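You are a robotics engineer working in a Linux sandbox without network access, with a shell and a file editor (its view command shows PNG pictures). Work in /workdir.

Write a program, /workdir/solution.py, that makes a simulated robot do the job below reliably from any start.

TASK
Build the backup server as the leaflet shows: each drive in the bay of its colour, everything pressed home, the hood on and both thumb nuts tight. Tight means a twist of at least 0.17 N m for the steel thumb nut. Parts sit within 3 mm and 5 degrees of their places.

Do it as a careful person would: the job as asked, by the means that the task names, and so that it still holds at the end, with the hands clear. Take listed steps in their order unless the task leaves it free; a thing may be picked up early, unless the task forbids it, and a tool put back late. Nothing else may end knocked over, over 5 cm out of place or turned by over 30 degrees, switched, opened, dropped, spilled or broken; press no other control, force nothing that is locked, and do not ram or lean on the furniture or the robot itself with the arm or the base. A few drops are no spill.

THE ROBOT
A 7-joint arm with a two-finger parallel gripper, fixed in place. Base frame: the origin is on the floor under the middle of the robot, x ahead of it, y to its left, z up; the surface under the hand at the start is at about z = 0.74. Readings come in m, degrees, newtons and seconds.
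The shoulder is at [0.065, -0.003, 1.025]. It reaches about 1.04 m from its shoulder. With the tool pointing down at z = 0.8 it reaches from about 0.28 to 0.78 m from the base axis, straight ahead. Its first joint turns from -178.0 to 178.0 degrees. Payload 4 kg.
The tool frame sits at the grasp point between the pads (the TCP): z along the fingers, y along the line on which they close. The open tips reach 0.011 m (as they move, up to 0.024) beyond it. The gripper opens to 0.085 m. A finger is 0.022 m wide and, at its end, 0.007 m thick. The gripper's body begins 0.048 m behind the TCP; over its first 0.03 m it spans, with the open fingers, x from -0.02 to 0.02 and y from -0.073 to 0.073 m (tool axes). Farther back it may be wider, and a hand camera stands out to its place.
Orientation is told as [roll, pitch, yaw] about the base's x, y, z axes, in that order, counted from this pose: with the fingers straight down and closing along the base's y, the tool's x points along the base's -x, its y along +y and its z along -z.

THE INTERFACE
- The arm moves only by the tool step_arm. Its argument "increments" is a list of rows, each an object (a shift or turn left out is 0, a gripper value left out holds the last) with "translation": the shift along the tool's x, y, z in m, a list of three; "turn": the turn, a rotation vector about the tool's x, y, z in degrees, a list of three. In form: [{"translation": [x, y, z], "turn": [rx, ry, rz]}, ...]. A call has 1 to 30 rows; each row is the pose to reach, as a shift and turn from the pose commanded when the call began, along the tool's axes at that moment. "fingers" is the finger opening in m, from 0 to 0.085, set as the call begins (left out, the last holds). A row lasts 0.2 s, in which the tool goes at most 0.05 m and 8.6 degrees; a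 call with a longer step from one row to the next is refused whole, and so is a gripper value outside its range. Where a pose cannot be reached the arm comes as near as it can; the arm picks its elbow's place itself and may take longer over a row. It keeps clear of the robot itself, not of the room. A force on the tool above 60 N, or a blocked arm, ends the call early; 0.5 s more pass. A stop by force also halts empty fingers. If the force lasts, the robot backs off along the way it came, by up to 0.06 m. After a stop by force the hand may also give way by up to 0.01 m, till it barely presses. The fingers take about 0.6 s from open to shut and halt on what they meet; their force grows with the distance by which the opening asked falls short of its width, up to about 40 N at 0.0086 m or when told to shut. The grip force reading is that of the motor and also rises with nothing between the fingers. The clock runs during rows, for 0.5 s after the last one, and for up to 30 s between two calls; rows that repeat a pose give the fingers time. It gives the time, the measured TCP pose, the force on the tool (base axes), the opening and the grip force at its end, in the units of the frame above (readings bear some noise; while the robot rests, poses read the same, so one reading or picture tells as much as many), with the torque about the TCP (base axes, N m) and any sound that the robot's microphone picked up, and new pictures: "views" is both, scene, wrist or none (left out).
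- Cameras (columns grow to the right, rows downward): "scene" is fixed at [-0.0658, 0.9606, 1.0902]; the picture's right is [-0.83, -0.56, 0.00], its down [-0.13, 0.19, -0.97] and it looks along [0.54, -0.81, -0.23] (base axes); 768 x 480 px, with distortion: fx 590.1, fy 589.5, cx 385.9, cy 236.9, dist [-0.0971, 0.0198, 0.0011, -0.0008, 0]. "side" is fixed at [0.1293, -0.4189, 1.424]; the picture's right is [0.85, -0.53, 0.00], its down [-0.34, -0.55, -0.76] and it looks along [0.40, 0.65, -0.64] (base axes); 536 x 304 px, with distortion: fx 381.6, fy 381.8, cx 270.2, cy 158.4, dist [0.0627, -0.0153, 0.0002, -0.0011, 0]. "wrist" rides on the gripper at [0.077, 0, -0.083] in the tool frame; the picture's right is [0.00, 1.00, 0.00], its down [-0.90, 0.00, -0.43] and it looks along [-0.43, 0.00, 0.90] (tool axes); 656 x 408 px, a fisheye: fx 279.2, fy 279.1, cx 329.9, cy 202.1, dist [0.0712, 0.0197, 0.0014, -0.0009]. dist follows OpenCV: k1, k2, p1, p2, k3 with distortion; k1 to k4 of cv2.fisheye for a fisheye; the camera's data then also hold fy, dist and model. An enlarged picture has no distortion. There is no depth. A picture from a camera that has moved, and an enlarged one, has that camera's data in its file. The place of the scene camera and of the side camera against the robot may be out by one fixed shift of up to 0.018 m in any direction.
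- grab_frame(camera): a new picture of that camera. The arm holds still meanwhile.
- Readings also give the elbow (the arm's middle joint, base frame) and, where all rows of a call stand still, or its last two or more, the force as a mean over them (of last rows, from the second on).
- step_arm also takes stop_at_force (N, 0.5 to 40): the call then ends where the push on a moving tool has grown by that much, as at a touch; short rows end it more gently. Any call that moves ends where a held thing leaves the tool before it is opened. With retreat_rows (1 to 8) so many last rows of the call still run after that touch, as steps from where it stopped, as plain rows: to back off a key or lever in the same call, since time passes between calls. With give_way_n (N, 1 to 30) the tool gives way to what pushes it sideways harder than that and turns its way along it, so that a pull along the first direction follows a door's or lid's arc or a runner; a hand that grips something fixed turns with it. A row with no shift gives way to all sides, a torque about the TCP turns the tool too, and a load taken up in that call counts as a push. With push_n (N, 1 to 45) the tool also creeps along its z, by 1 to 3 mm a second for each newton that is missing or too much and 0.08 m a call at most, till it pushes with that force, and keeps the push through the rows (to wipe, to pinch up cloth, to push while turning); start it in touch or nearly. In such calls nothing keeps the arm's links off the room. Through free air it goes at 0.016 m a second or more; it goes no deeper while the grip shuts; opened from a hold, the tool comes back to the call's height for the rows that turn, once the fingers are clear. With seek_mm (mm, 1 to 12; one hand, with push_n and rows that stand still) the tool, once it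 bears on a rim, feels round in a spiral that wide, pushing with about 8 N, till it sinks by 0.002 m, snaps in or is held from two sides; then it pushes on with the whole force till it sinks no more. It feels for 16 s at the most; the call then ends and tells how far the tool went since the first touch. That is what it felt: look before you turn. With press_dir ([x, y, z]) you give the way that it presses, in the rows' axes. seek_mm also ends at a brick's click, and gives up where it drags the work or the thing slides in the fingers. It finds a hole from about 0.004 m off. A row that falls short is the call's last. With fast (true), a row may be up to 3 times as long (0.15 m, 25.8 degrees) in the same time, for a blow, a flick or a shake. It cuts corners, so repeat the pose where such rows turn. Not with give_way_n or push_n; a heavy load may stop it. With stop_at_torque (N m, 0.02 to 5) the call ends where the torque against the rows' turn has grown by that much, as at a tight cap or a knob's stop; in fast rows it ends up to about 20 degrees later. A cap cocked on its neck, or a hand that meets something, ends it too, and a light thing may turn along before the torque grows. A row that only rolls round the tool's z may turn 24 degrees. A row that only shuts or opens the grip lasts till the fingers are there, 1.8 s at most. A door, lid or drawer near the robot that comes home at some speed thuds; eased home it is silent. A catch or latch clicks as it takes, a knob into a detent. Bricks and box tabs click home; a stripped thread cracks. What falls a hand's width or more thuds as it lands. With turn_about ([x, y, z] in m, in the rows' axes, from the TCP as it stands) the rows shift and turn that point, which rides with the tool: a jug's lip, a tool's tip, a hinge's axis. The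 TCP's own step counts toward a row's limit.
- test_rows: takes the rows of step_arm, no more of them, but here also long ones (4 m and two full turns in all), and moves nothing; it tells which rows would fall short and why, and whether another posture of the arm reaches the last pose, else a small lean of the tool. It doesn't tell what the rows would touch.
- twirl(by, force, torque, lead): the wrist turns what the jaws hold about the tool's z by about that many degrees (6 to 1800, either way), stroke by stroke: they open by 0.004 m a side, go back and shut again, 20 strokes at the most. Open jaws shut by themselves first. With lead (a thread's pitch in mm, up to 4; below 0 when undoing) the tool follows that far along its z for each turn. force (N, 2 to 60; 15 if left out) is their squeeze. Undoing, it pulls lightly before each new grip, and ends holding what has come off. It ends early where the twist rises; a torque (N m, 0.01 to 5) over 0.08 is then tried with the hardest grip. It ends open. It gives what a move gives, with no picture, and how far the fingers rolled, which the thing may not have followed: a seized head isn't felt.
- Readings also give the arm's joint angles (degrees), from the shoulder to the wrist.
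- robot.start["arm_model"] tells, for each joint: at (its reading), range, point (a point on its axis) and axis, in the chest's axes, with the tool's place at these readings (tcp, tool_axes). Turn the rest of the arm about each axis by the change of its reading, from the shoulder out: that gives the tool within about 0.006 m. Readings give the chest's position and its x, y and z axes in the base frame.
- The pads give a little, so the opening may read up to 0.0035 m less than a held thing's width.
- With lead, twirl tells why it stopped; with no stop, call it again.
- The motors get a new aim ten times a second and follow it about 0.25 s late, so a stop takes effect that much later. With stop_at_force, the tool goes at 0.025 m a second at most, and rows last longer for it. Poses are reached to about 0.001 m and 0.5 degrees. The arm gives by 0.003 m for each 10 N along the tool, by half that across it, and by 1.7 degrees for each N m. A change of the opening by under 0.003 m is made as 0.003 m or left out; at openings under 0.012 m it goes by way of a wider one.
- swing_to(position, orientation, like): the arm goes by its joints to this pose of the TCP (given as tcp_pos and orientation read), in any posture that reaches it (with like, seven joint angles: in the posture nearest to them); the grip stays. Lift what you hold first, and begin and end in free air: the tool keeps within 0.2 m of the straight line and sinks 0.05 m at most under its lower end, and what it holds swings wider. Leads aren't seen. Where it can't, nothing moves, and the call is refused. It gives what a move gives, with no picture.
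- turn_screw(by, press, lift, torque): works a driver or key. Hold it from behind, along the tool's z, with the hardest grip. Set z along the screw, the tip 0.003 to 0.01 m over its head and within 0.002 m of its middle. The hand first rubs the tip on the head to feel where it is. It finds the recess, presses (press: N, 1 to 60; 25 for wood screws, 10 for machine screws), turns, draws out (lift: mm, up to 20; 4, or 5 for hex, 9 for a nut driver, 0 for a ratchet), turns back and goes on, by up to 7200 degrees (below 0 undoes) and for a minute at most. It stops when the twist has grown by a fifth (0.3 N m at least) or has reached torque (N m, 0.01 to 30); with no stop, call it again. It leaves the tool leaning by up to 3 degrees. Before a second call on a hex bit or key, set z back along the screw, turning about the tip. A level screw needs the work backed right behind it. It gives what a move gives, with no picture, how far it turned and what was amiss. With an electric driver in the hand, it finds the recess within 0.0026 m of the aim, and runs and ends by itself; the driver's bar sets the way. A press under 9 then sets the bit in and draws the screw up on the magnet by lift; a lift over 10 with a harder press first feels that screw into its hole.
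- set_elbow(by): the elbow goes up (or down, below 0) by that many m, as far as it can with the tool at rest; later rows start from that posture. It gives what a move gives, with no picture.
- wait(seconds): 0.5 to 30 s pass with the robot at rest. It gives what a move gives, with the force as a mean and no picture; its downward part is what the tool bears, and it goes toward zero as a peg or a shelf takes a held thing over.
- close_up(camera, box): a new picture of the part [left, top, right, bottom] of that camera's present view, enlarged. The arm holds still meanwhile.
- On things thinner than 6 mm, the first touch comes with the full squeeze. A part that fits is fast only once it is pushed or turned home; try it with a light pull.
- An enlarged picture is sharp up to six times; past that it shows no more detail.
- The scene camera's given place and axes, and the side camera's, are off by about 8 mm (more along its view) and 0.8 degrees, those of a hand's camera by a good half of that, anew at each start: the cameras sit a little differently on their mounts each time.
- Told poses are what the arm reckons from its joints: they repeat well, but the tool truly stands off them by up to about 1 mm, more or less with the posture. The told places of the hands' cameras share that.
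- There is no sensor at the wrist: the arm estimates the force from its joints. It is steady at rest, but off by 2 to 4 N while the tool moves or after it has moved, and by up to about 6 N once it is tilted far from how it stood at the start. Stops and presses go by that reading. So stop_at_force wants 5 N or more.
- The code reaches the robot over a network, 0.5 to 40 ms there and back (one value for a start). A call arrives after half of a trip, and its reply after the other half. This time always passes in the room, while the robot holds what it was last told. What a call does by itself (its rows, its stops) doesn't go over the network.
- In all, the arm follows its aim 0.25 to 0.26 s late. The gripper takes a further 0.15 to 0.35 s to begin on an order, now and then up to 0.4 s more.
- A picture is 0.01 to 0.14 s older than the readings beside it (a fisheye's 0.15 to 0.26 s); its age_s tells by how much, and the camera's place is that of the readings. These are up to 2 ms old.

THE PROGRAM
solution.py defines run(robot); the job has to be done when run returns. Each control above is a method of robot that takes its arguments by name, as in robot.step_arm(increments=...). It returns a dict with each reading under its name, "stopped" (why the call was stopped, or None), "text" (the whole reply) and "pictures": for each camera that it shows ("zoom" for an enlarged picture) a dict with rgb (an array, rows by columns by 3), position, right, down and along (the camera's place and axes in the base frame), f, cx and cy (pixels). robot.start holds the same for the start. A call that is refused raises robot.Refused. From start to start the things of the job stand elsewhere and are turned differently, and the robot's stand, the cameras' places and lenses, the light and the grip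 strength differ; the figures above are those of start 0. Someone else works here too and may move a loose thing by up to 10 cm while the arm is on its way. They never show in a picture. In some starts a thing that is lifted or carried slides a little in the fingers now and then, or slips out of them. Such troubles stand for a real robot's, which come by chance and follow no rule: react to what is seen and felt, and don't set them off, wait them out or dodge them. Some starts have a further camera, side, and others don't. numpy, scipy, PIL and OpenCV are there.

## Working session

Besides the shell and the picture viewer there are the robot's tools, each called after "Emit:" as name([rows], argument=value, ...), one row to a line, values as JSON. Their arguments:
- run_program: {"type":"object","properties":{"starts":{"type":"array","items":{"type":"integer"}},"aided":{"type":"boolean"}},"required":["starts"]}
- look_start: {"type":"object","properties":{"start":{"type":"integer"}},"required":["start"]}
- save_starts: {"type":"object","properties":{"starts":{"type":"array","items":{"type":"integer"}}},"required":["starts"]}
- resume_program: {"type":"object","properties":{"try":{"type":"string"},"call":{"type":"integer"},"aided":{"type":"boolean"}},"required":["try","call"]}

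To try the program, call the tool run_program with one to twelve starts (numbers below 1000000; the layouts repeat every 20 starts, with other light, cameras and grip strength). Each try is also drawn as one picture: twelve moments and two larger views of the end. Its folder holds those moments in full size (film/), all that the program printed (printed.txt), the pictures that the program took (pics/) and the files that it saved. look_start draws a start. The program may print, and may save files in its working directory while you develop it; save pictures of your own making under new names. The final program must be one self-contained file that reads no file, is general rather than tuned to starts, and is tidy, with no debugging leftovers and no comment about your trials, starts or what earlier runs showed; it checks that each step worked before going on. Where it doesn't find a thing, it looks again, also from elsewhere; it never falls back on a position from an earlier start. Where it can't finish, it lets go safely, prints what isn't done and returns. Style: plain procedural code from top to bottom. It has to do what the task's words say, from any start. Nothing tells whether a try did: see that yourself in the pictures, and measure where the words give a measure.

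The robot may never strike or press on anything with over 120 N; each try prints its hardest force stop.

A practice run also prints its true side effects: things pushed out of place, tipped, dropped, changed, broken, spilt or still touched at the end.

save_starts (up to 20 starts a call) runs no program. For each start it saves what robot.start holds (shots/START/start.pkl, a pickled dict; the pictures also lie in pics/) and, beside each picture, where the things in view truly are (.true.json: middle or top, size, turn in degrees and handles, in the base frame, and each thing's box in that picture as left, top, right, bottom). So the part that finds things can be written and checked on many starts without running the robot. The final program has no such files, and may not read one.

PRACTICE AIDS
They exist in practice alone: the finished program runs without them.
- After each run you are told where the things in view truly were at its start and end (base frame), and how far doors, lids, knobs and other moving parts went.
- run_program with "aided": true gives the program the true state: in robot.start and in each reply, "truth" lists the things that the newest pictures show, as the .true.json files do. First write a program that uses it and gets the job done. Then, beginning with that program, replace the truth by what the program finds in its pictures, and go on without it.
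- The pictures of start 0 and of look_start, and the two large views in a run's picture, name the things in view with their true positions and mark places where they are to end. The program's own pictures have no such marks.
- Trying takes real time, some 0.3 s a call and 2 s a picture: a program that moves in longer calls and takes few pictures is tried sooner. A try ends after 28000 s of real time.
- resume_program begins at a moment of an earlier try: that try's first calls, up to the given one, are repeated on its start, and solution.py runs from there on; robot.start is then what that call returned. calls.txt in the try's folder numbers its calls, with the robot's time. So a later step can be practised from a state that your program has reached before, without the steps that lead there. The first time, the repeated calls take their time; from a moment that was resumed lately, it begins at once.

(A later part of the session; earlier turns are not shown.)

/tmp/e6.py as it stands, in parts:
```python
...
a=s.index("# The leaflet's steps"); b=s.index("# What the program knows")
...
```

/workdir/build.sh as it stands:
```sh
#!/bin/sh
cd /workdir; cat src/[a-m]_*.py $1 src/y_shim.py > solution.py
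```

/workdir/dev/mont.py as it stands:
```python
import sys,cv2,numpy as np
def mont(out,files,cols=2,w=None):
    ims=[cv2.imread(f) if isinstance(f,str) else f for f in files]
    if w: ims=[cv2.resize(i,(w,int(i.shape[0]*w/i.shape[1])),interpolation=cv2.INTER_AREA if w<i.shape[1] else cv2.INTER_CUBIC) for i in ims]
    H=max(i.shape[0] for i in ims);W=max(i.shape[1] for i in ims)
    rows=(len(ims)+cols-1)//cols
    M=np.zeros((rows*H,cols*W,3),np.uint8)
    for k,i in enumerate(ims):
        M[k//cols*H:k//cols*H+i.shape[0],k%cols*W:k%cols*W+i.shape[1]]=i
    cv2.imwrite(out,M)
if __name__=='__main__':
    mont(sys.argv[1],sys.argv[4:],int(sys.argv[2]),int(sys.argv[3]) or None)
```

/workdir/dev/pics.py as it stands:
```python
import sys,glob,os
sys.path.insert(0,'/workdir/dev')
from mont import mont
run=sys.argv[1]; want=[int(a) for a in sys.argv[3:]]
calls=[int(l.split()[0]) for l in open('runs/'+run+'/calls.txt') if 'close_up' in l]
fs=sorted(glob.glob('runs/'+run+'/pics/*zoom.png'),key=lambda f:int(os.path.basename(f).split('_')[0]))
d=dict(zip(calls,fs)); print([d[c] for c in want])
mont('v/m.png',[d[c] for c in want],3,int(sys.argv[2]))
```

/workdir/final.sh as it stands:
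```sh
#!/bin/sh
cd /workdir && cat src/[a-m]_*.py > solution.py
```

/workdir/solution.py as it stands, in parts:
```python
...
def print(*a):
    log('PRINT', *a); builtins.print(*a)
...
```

```bash
cd /workdir && sed -n '189,197p;334,342p' runs/043_start152/log.txt | cut -c1-260; sed -n '673,730p' runs/043_start152/log.txt | grep -vE "PIC|\. boot" | cut -c1-230; python dev/pics.py 043_start150 420 177 179 201 203 2>&1 | tail -3
```

```text
[131 647s] PLAN boot stick ('cost 0.5', '[525.9 102.5 806.9] y-73.4 t[ 0. -0.]', 'w 9 open 14', 'twist 0', '[425.  170.4 757. ] y16.6 t[86.3 25.7]') 3s
[132 654s]    step_ increme=2 fingers=0.014 t375 [511.   70.3 971.2] [-6.6, -15.1, 178.6] F [0.2, -2.4, -2.9] w14.5 J [5, 34, 3, 76, -9, 85, -3]  
[133 657s]    step_ increme=19 t379 [525.6 102.  936.3] [0.0, 0.3, -73.5] F [0.1, -2.1, -1.6] w14.5 J [-1, 30, -20, 89, 11, 62, 85]  
[134 660s]    step_ increme=4 stop_at=12.0 t384 [525.6 102.6 842.3] [0.0, 0.0, -73.2] F [-0.2, -1.2, -3.4] w14.5 J [1, 38, -18, 97, 14, 48, 82]  
[135 661s]    PIC 40 ['still_there', 'w', 'pick_up']
[135 661s] STILL_THERE boot stick True ERR [-0.1  0.5 -0. ] dyaw -68.4 tilt 90/90 
[136 663s]    step_ increme=3 stop_at=9.0 t386 [526.6 102.4 814.3] [0.1, 0.0, -73.2] F [0.3, -1.3, -1.9] w14.5 J [1, 40, -17, 98, 16, 44, 81] stopped in row 3: the force on the tool changed by as much as was aske 
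[137 665s]    step_ increme=5 t387 [526.7 102.5 863.8] [0.1, 0.0, -73.2] F [0.8, -2.2, -4.2] w14.5 J [0, 36, -19, 95, 14, 52, 82]  
[137 665s] PICK_UP boot stick FAILED 
[219 1102s] PLAN boot stick ('cost 1.4', '[525.9 102.1 804.5] y-163.9 t[ 0. -0.]', 'w 44 open 58', 'twist 0', '[425.  170.4 757. ] y16.1 t[86.5 25. ]') 2s
[220 1108s]    step_ increme=2 fingers=0.058 t655 [516.5 122.3 964.2] [5.6, -15.5, 159.5] F [0.6, -1.4, -4.8] w58.4 J [23, 38, 20, 70, -14, 90, -23]  
[221 1110s]    step_ increme=9 t658 [526.2 102.5 958.3] [-0.1, 0.2, -163.7] F [0.5, -1.9, -2.3] w58.4 J [20, 27, 12, 88, -6, 65, 10]  
[222 1114s]    step_ increme=5 stop_at=12.0 t663 [525.7 101.6 837.2] [0.0, -0.3, -163.8] F [-0.7, -1.4, -0.2] w58.4 J [19, 37, 10, 97, -8, 47, 11]  
[223 1114s]    PIC 79 ['still_there', 'w', 'pick_up']
[223 1115s] STILL_THERE boot stick True ERR [-0.1  0.1 -0. ] dyaw -68.9 tilt 90/90 
[224 1117s]    step_ increme=3 stop_at=9.0 t665 [525.9 102.  814.9] [0.2, 0.5, -164.5] F [-0.8, -2.1, -0.4] w58.4 J [19, 38, 10, 99, -9, 43, 11] stopped in row 3: the force on the tool changed by as much as was aske 
[225 1118s]    step_ increme=5 t667 [526.2 101.8 864.5] [0.1, 0.5, -164.4] F [1.8, -3.2, -3.2] w58.4 J [19, 34, 11, 96, -8, 50, 10]  
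[225 1118s] PICK_UP boot stick FAILED 
[438 1923s] === INSTALL boot stick
[438 1923s] CHECK_SEAT boot stick False  
[439 1926s]    step_ increme=16 fingers=0.085 t1277 [ 377.6  570.1 1053.9] [-8.3, 29.4, 176.4] F [-0.8, -3.1, -2.2] w84.9 J [73, 36, 1, 62, 27, 68, -81]  
[441 1927s]    step_ increme=8 fingers=0.085 t1279 [ 483.6  492.6 1056.9] [-5.7, 10.5, 178.3] F [1.2, -2.1, -2.1] w84.9 J [49, 42, -6, 45, 10, 83, -55]  
[443 1929s]    step_ increme=8 fingers=0.085 t1281 [ 380.   414.5 1056.3] [-5.6, 29.2, 177.2] F [-0.9, -1.5, -2.3] w84.9 J [66, 18, 0, 91, 30, 58, -81]  
[445 1931s]    step_ increme=8 fingers=0.085 t1284 [ 483.8  337.  1058.1] [-2.6, 10.5, 179.2] F [0.7, -1.8, -2.5] w84.9 J [40, 25, -2, 73, 6, 72, -44]  
[447 1933s]    step_ increme=8 fingers=0.085 t1286 [ 379.6  258.7 1057. ] [-1.6, 29.5, 179.5] F [1.8, -2.9, -2.2] w84.9 J [53, 2, -3, 111, 30, 53, -71]  
[449 1935s]    step_ increme=8 fingers=0.085 t1288 [ 483.   180.1 1057.6] [0.0, 10.4, -180.0] F [0.4, -3.0, -1.5] w84.9 J [25, 14, -1, 89, 5, 68, -28]  
[451 1937s]    step_ increme=8 fingers=0.085 t1290 [ 379.4  102.3 1057.4] [1.7, 29.5, -179.2] F [-1.1, -2.0, -0.9] w84.9 J [26, -13, -5, 123, 21, 47, -42]  
[453 1939s]    step_ increme=8 fingers=0.085 t1292 [ 483.    24.  1057.9] [2.8, 10.4, -179.1] F [-0.6, -2.8, -3.0] w84.9 J [18, 9, 15, 96, 1, 65, -4]  
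[455 1941s]    step_ increme=8 fingers=0.085 t1294 [ 378.6  -53.4 1055.8] [4.9, 29.3, -177.8] F [-0.5, -2.3, -2.6] w84.9 J [16, -20, 18, 127, 13, 43, -4]  
[457 1943s]    step_ increme=8 fingers=0.085 t1297 [ 482.3 -132.1 1057.3] [5.8, 10.2, -178.1] F [-0.7, -2.7, -3.5] w84.9 J [13, 11, 36, 95, -6, 64, 25]  
[459 1945s]    step_ increme=8 fingers=0.085 t1299 [ 378.4 -210.1 1054.3] [8.7, 29.4, -176.0] F [-1.5, -1.4, -2.6] w84.9 J [7, -12, 45, 121, -7, 40, 45]  
[460 1986s] TAKE_STOCK boot s:None fan:[396  20] filter:[449 -84] blue d:[595 -93] green :[595   1] yellow:[ 595 -141] orange:[ 595 -188] red dr:[595 -46] hood:[580 463] near n:[442 101] far nu:[333 291] stands 10 (40s)
[461 2007s]    step_ increme=21 fingers=0.085 t1334 [ 543.5 -125.   969. ] [15.2, -9.0, -59.3] F [1.5, -2.1, -1.8] w84.9 J [7, 21, 34, 102, -26, 47, 161]  
[463 2011s]    step_ increme=20 fingers=0.085 t1338 [ 593.6 -121.9  971.5] [-12.8, -11.5, -147.1] F [0.1, -0.4, -4.9] w84.9 J [3, 56, 53, 45, -36, 109, 64]  
[464 2016s] RECOGNISE boot stick 0.04 [600.5 -50.7 774. ] y84.2 t[-0.8  0.1] ERR [  71.5 -143.7  -13. ] dyaw 1.2 tilt 1/90 (5s)
[465 2021s]    step_ increme=13 t1346 [ 449.3  149.7 1149.5] [0.1, 0.1, -170.0] F [0.1, -3.7, -2.7] w84.9 J [67, 24, 76, 73, -24, 100, 13]  
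[466 2024s]    swing  t1351 [ 450.8  149.7 1150.1] [-0.2, -0.1, -170.0] F [1.6, -2.4, -2.0] w84.9 J [21, 14, 1, 70, 0, 95, -10]  
[467 2027s]    step_ increme=18 fingers=0.085 t1355 [610.4 -63.2 971. ] [13.9, -10.8, -81.0] F [-0.8, -0.9, -2.0] w84.9 J [-8, 26, -8, 89, 15, 50, 93]  
[469 2030s]    step_ increme=20 fingers=0.085 t1359 [649.7 -93.  969.5] [-14.2, -10.1, -168.6] F [0.9, -1.3, -4.3] w84.9 J [-12, 59, 5, 27, -13, 110, 23]  
[470 2036s] RECOGNISE boot stick 0.04 [625.4 -48.  770. ] y-11.6 t[0. 0.] ERR [  96.4 -141.   -17. ] dyaw 85.4 tilt 0/90 (5s)
[471 2042s]    step_ increme=20 fingers=0.085 t1369 [544.2 272.2 965.4] [17.3, -6.1, -80.4] F [0.2, -2.2, -2.4] w84.9 J [30, 29, -9, 87, 22, 54, 51]  
[473 2045s]    step_ increme=17 fingers=0.085 t1373 [615.5 246.7 965. ] [-16.8, -6.4, -139.0] F [0.8, -2.1, -3.9] w84.9 J [16, 58, -5, 30, -10, 104, 20]  
[474 2051s] RECOGNISE boot stick 0.04 [576.2 299.  761.9] y-89.1 t[-0.4  0.1] ERR [ 47.2 206.  -25.1] dyaw 7.9 tilt 0/90 (5s)
[475 2056s]    step_ increme=18 fingers=0.085 t1382 [590.4 -65.8 970.3] [-13.3, -11.5, 130.8] F [-0.1, -1.7, -0.9] w84.9 J [-10, 35, 13, 74, -25, 76, -22]  
[477 2060s]    step_ increme=20 fingers=0.085 t1387 [587.1 -16.9 968.9] [14.8, -9.6, -141.3] F [-1.6, -1.6, -1.6] w84.9 J [11, 33, 5, 78, 16, 70, 28]  
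['runs/043_start150/pics/209_zoom.png', 'runs/043_start150/pics/211_zoom.png', 'runs/043_start150/pics/235_zoom.png', 'runs/043_start150/pics/237_zoom.png']
```

View /workdir/v/m.png

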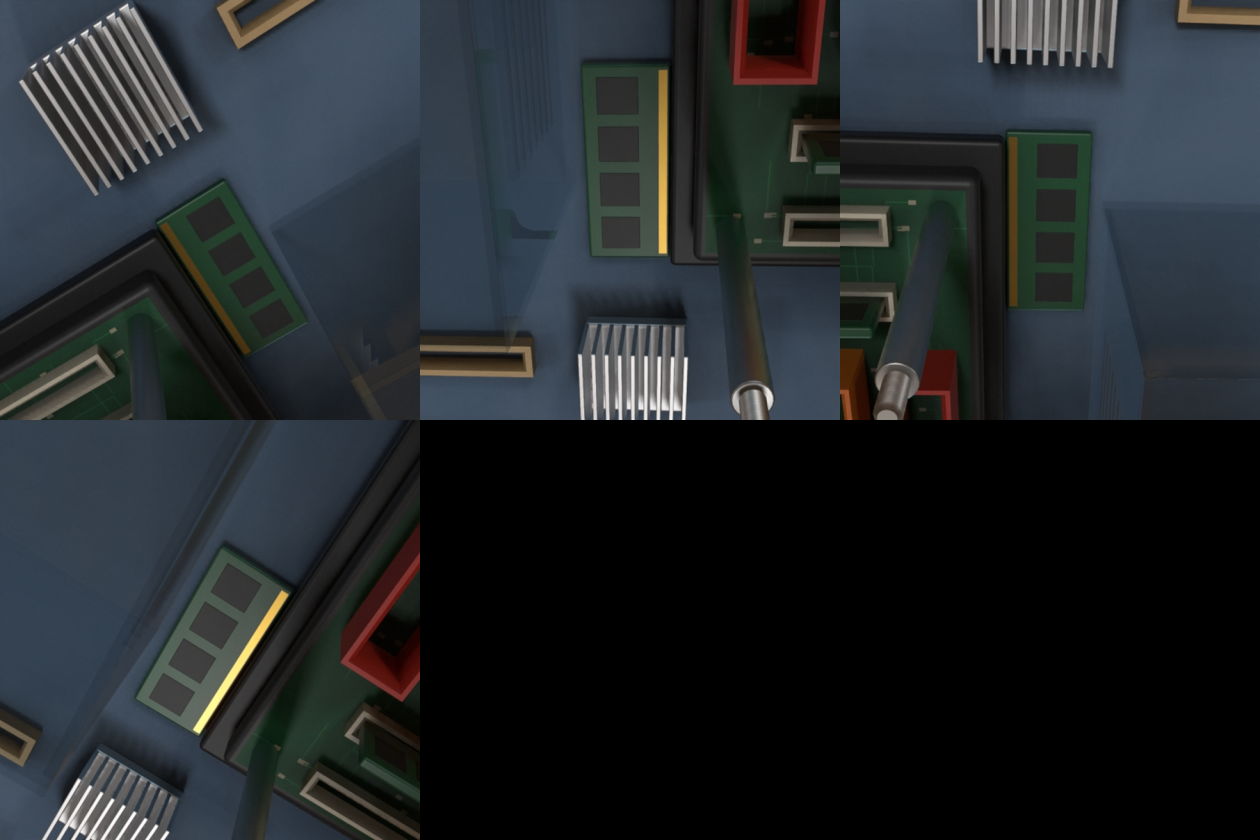

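```bash
cd /workdir && sed -n '730,800p' runs/043_start152/log.txt | grep -E "===|PLAN|RECOGNISE|PICK_UP|SET_DOWN|INSERT|STILL|BRING" | cut -c1-230; cat dev/pics.py; cat dev/p4.py; cat dev/mk.sh; cat dev/resume_head.py
```

```text
[478 2065s] RECOGNISE boot stick 0.04 [622.  -53.5 770. ] y88.5 t[0. 0.] ERR [  93.  -146.5  -17. ] dyaw 5.5 tilt 0/90 (5s)
[502 2156s] RECOGNISE boot stick 0.04 [622.2 250.5 796.1] y-88.9 t[-0.4  0.1] ERR [ 93.2 157.5   9.1] dyaw 8.1 tilt 0/90 (5s)
[506 2170s] RECOGNISE boot stick 0.04 [572.6 -88.5 770. ] y-88.2 t[ 0. -0.] ERR [  43.6 -181.5  -17. ] dyaw 8.8 tilt 0/90 (5s)
[510 2185s] RECOGNISE boot stick 0.04 [580.2 -50.9 770. ] y89.0 t[0. 0.] ERR [  51.2 -143.9  -17. ] dyaw 6.0 tilt 0/90 (5s)
[514 2199s] RECOGNISE boot stick 0.04 [596.8 -43.2 770. ] y84.1 t[0. 0.] ERR [  67.8 -136.2  -17. ] dyaw 1.1 tilt 0/90 (5s)
import sys,glob,os
sys.path.insert(0,'/workdir/dev')
from mont import mont
run=sys.argv[1]; want=[int(a) for a in sys.argv[3:]]
calls=[int(l.split()[0]) for l in open('runs/'+run+'/calls.txt') if 'close_up' in l]
fs=sorted(glob.glob('runs/'+run+'/pics/*zoom.png'),key=lambda f:int(os.path.basename(f).split('_')[0]))
d=dict(zip(calls,fs)); print([d[c] for c in want])
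mont('v/m.png',[d[c] for c in want],3,int(sys.argv[2]))
exec(open('/workdir/dev/off.py').read())
load('runs/041_start130',False)
def setup():
    world['base']=pose((.51,.23,.748)); world['board']=pose((.46,.23,.748)); world['stands']=[]
    world['tool']=pose((.45,.15,1.0),tool_axes(180))
    P={'fan':((0.382, 0.218, 0.778),-86),'filter':((0.4, -0.035, 0.785),-90),'hood':((0.53, 0.513, 0.8955),-90),'heat sink':((0.417, 0.537, 0.764),-14),
     'red drive':((0.545, 0.003, 0.798),-90),'orange drive':((0.545, -0.138, 0.798),-90),'yellow drive':((0.545, -0.091, 0.798),-90),'green drive':((0.545, 0.05, 0.798),-90),'blue drive':((0.545, -0.044, 0.798),-90),
     'near nut':((0.394, 0.276, 0.755),-66),'far nut':((0.462, -0.033, 0.755),-135),'boot stick':((0.4, -0.105, 0.77),-90)}
    for n,(p,y) in P.items(): remember(n,pose(p,turn(UP*(y+90))))
    for n in ('far memory','near memory'): world['parts'][n].update(home=True,pose=seat_of(n))
setup()
name='boot stick'
fr=pose((.443,.161,.785),turn(UP*-3)@turn([13,0,0])@np.array([[0,1,0],[0,0,1],[1,0,0.]]))
print(fr.round(3)); world['parts'][name]['pose']=fr; world['parts'][name]['handled']=True
for least in (0.0005,-0.0045):
    o=takeable(name,fr,least); print(least,len(list(grips('stick',fr))),len(o))
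    for c,g,op in o[:12]: print('  %.1f w%.0f'%(c,g[2]*1e3),fmt(fr@g[1]@pose(axes=TOOL_DOWN)))
    t=time.time(); m=plan_move(name,fr,least=least); print(m and (m[0][2],m[3] is not None and fmt(m[3])),time.time()-t)
#!/bin/sh
# mk.sh RUN CALL "name1,name2"
cd /workdir; (cat src/[a-m]_*.py src/y_shim.py dev/resume_head.py; cat <<EOT
def _run(robot):
    restore_state(robot,'runs/$1',$2)
    for name in "$3".split(','):
        if not install(name): break
EOT
) > solution.py

def restore_state(robot, run_dir, call):
    """state as of the newest picture at or before that call"""
    d = pickle.load(open('/workdir/' + run_dir + '/views.pkl', 'rb'))
    cands = [(v['call'], v['state']) for v in d['views'] if v['call'] <= call] + [m for m in d['marks'].values() if m[0] <= call]
    st = sorted(cands, key=lambda c: c[0])[-1][1]
    world.update(st); world['robot'] = robot
    DEV['calls'] = call
    reply = robot.grab_frame(camera='wrist'); world['lens'] = reply['pictures']['wrist']
    take_reading(robot.wait(seconds=0.5))
    for p in world['parts'].values():
        for k, v in dict(refused=[], misses=0).items(): p.setdefault(k, v)
```

```bash
cd /workdir && cp -r src src_v8 && ./final.sh && python - <<'E'
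import ast,re,collections
src=open('solution.py').read(); t=ast.parse(src)
words=collections.Counter(re.findall(r'[A-Za-z_]\w*',src))
for n in t.body:
    names=[n.name] if isinstance(n,ast.FunctionDef) else [x.id for tg in getattr(n,'targets',[]) for x in ast.walk(tg) if isinstance(x,ast.Name)]
    for k in names:
        if words[k]<2: print('unused',k)
for f in ast.walk(t):
    if isinstance(f,ast.FunctionDef):
        st={x.id for x in ast.walk(f) if isinstance(x,ast.Name) and isinstance(x.ctx,ast.Store)}|{a.arg for a in f.args.args}
        ld={x.id for x in ast.walk(f) if isinstance(x,ast.Name) and isinstance(x.ctx,ast.Load)}
        if st-ld-{'_'}: print(f.name,st-ld)
print(len(src.splitlines()),max(map(len,src.splitlines())), re.findall(r'open\(|truth|pickle|print\(',src))
E
./build.sh; python -c "import solution"; rm -f log.txt
```

```text
unused run
1808 130 ['print(', 'print(']
```

Emit:
run_program(starts=[140,149], aided=true)

```text
start 140: the program ran to its end; ended at 1771 s after 563 calls; force stops 0; side effects: none; picture: runs/044_start140/film.png
truly, at the start (base frame, m): cooling fan middle [0.382, 0.218, 0.778], turned -86.0 degrees; dust filter middle [0.4, -0.035, 0.785], turned -90.0 degrees; clear server hood middle [0.53, 0.513, 0.825], turned -90.0 degrees; memory module middle [0.385, 0.45, 0.763], turned -90.0 degrees; memory module middle [0.335, 0.45, 0.763], turned -90.0 degrees; heat sink middle [0.417, 0.537, 0.764], turned -14.0 degrees; boot stick middle [0.4, -0.105, 0.77], turned -90.0 degrees; red disk drive middle [0.545, 0.003, 0.798], turned -90.0 degrees; orange disk drive middle [0.545, -0.138, 0.798], turned -90.0 degrees; yellow disk drive middle [0.545, -0.091, 0.798], turned -90.0 degrees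; green disk drive middle [0.545, 0.05, 0.798], turned -90.0 degrees; blue disk drive middle [0.545, -0.044, 0.798], turned -90.0 degrees; steel thumb nut middle [0.394, 0.276, 0.755], turned -66.0 degrees; steel thumb nut middle [0.462, -0.033, 0.755], turned -135.0 degrees; duster middle [0.677, -0.292, 0.756], its own corners [[0.803, -0.213, 0.741], [0.716, -0.273, 0.74], [0.614, -0.359, 0.741], [0.739, -0.329, 0.758]], 27% lying open; server leaflet middle [0.744, 0.197, 0.873], turned -93.0 degrees
truly, at the end (base frame, m): cooling fan middle [0.528, 0.16, 0.808], turned -90.0 degrees; dust filter middle [0.528, 0.129, 0.816], turned -90.0 degrees; clear server hood middle [0.51, 0.23, 0.839], turned -90.0 degrees; memory module middle [0.452, 0.282, 0.793], turned -90.0 degrees; memory module middle [0.479, 0.282, 0.793], turned -90.0 degrees; heat sink middle [0.465, 0.2, 0.794], turned -90.0 degrees; boot stick middle [0.46, 0.14, 0.801], turned 90.0 degrees; red disk drive middle [0.538, 0.328, 0.828], turned -90.0 degrees; orange disk drive middle [0.538, 0.295, 0.828], turned -90.0 degrees; yellow disk drive middle [0.538, 0.262, 0.828], turned -90.0 degrees; green disk drive middle [0.538, 0.229, 0.828], turned -90.0 degrees; blue disk drive middle [0.538, 0.196, 0.828], turned -90.0 degrees; steel thumb nut middle [0.449, 0.336, 0.896], turned -109.0 degrees; steel thumb nut middle [0.571, 0.124, 0.896], turned -159.0 degrees; server leaflet middle [0.744, 0.197, 0.873], turned -93.0 degrees; server base middle [0.51, 0.23, 0.823], turned -90.0 degrees
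The server is built.

start 149: the program ran to its end; ended at 1593 s after 550 calls; force stops 0; side effects: none; picture: runs/044_start149/film.png
truly, at the start (base frame, m): cooling fan middle [0.583, 0.172, 0.778], turned -163.0 degrees; dust filter middle [0.6, 0.015, 0.785], turned -90.0 degrees; clear server hood middle [0.74, 0.61, 0.825], turned -175.0 degrees; memory module middle [0.585, 0.5, 0.763], turned -90.0 degrees; memory module middle [0.535, 0.5, 0.763], turned -90.0 degrees; heat sink middle [0.57, 0.61, 0.764], turned -90.0 degrees; boot stick middle [0.6, -0.055, 0.77], turned -90.0 degrees; red disk drive middle [0.745, 0.053, 0.798], turned -90.0 degrees; orange disk drive middle [0.745, -0.088, 0.798], turned -90.0 degrees; yellow disk drive middle [0.745, -0.041, 0.798], turned -90.0 degrees; green disk drive middle [0.745, 0.1, 0.798], turned -90.0 degrees; blue disk drive middle [0.745, 0.006, 0.798], turned -90.0 degrees; steel thumb nut middle [0.52, 0.292, 0.755], turned 51.0 degrees; steel thumb nut middle [0.65, 0.051, 0.755], turned -36.0 degrees
truly, at the end (base frame, m): cooling fan middle [0.728, 0.21, 0.808], turned -89.0 degrees; dust filter middle [0.728, 0.179, 0.815], turned -90.0 degrees; clear server hood middle [0.71, 0.28, 0.839], turned -90.0 degrees; memory module middle [0.679, 0.332, 0.793], turned -90.0 degrees; memory module middle [0.652, 0.332, 0.793], turned -90.0 degrees; heat sink middle [0.665, 0.25, 0.794], turned -90.0 degrees; boot stick middle [0.66, 0.19, 0.8], turned -90.0 degrees; red disk drive middle [0.738, 0.378, 0.828], turned -90.0 degrees; orange disk drive middle [0.738, 0.345, 0.828], turned -90.0 degrees; yellow disk drive middle [0.738, 0.312, 0.828], turned -90.0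 degrees; green disk drive middle [0.738, 0.279, 0.828], turned -90.0 degrees; blue disk drive middle [0.738, 0.246, 0.828], turned -90.0 degrees; steel thumb nut middle [0.649, 0.386, 0.896], turned 44.0 degrees; steel thumb nut middle [0.771, 0.174, 0.896], turned -14.0 degrees; server base middle [0.71, 0.28, 0.823], turned -90.0 degrees; server leaflet middle [0.972, 0.243, 0.873], turned -89.0 degrees
The server is built.
```

```bash
cd /workdir; for r in runs/044_start140 runs/044_start149; do echo "## $r"; grep -E "FAILED|left the|slipped|PLAN boot|PLAN .* None [0-9]+s" $r/log.txt | cut -c1-230; done; ./final.sh; cp solution.py sol_045.py; python -c "import solution"; head -12 solution.py; tail -20 solution.py
```

```text
## runs/044_start140
[92 335s] PLAN boot stick ('cost 0.1', '[ 400.1 -105.8  799.5] y-88.2 t[ 0. -0.]', 'w 9 open 23', 'twist 0', 'None') 0s
[101 357s]    step_ increme=4 stop_at=12.0 t269 [460.  139.2 877.8] [0.0, -0.4, -90.5] F [-0.9, 0.2, -0.5] w0.0 J [10, 28, -14, 105, 9, 48, 62] stopped in row 3: the held thing left the tool; the commanded pose is  
[101 357s] BRING_OVER_SEAT boot stick FAILED ERR [ 60.  243.7  78.6] dyaw -0.5 tilt 0/0 
[143 513s] PLAN boot stick ('cost 0.5', '[370.5 146.7 776.9] y-165.5 t[ 0. -0.]', 'w 9 open 23', 'twist 0', '[375.1 144.7 757. ] y-165.5 t[87.1 22.5]') 4s
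[160 568s] PLAN boot stick ('cost 1.1', '[381.3 123.3 775.3] y105.0 t[36.7  9.8]', 'w 9 open 23', 'twist 180', 'None') 0s
[168 592s]    step_ increme=19 t475 [412.3 136.4 965.6] [5.4, -4.1, 98.8] F [-0.2, -0.5, 1.5] w0.0 J [69, 40, 86, 103, -41, 84, -54] stopped in row 10: the held thing left the tool; the commanded pose is ['heard: thud']
[168 592s] BRING_OVER_SEAT boot stick FAILED ERR [ 33.4  -1.5 181.2] dyaw -79.7 tilt 56/90 
[184 632s] PLAN boot stick ('cost 1.3', '[398.7 102.1 774.3] y-76.5 t[43.8 10.5]', 'w 9 open 23', 'twist 180', 'None') 0s
[233 795s]    step_ increme=10 t662 [377.  344.8 914.4] [-0.1, -0.2, 0.0] F [-0.8, 0.1, 0.7] w0.0 J [41, 29, -10, 93, 6, 58, 127] stopped in row 4: the held thing left the tool; the commanded pose is  
[233 795s] BRING_OVER_SEAT heat sink FAILED ERR [  0.7  -1.2 129.6] dyaw -0.0 tilt 0/0 
[377 1157s]    step_ increme=15 t982 [ 543.6  -33.5 1051.4] [0.1, 0.1, 179.9] F [-0.4, 0.2, 1.2] w0.0 J [-2, 24, 3, 74, -1, 81, 5] stopped in row 7: the held thing left the tool; the commanded pose is  ['heard: thud']
[377 1157s] BRING_OVER_SEAT yellow drive FAILED ERR [ -1.   57.4 203.8] dyaw -0.1 tilt 0/0 
## runs/044_start149
[90 347s] PLAN boot stick ('cost 0.1', '[600.1 -55.8 798.8] y-94.7 t[ 0. -0.]', 'w 9 open 23', 'twist 0', 'None') 0s
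[447 1619s] PICK_UP far nut FAILED 
"""Builds the backup server in the order of its leaflet.

The hand camera is calibrated on the server base and every part is found by matching its
model to the pictures. Each part is then gripped, pressed or screwed home and checked in
its seat; one that has moved or fallen is looked for again.

Lengths are in metres unless a table says mm, angles in degrees; poses are 4 x 4 matrices.
"""
import functools
import itertools

import cv2
            take_stock()
            part['pose'] = frame


def run(robot):
    wake_up(robot)
    if not find_base():
        print('Not done: the server base was not found.')
        return
    take_stock()
    for step in STEPS:
        # A part that others of its step hem in gets another turn after them.
        for name, _, _ in step * 2:
            if not world['parts'][name]['home']:
                install(name)
        if not all(world['parts'][name]['home'] for name, _, _ in step):
            break
    rise(0.05)
    left = [name for name, part in world['parts'].items() if not part['home']]
    print('Not done: ' + ', '.join(left) + '.' if left else 'The server is built.')
```

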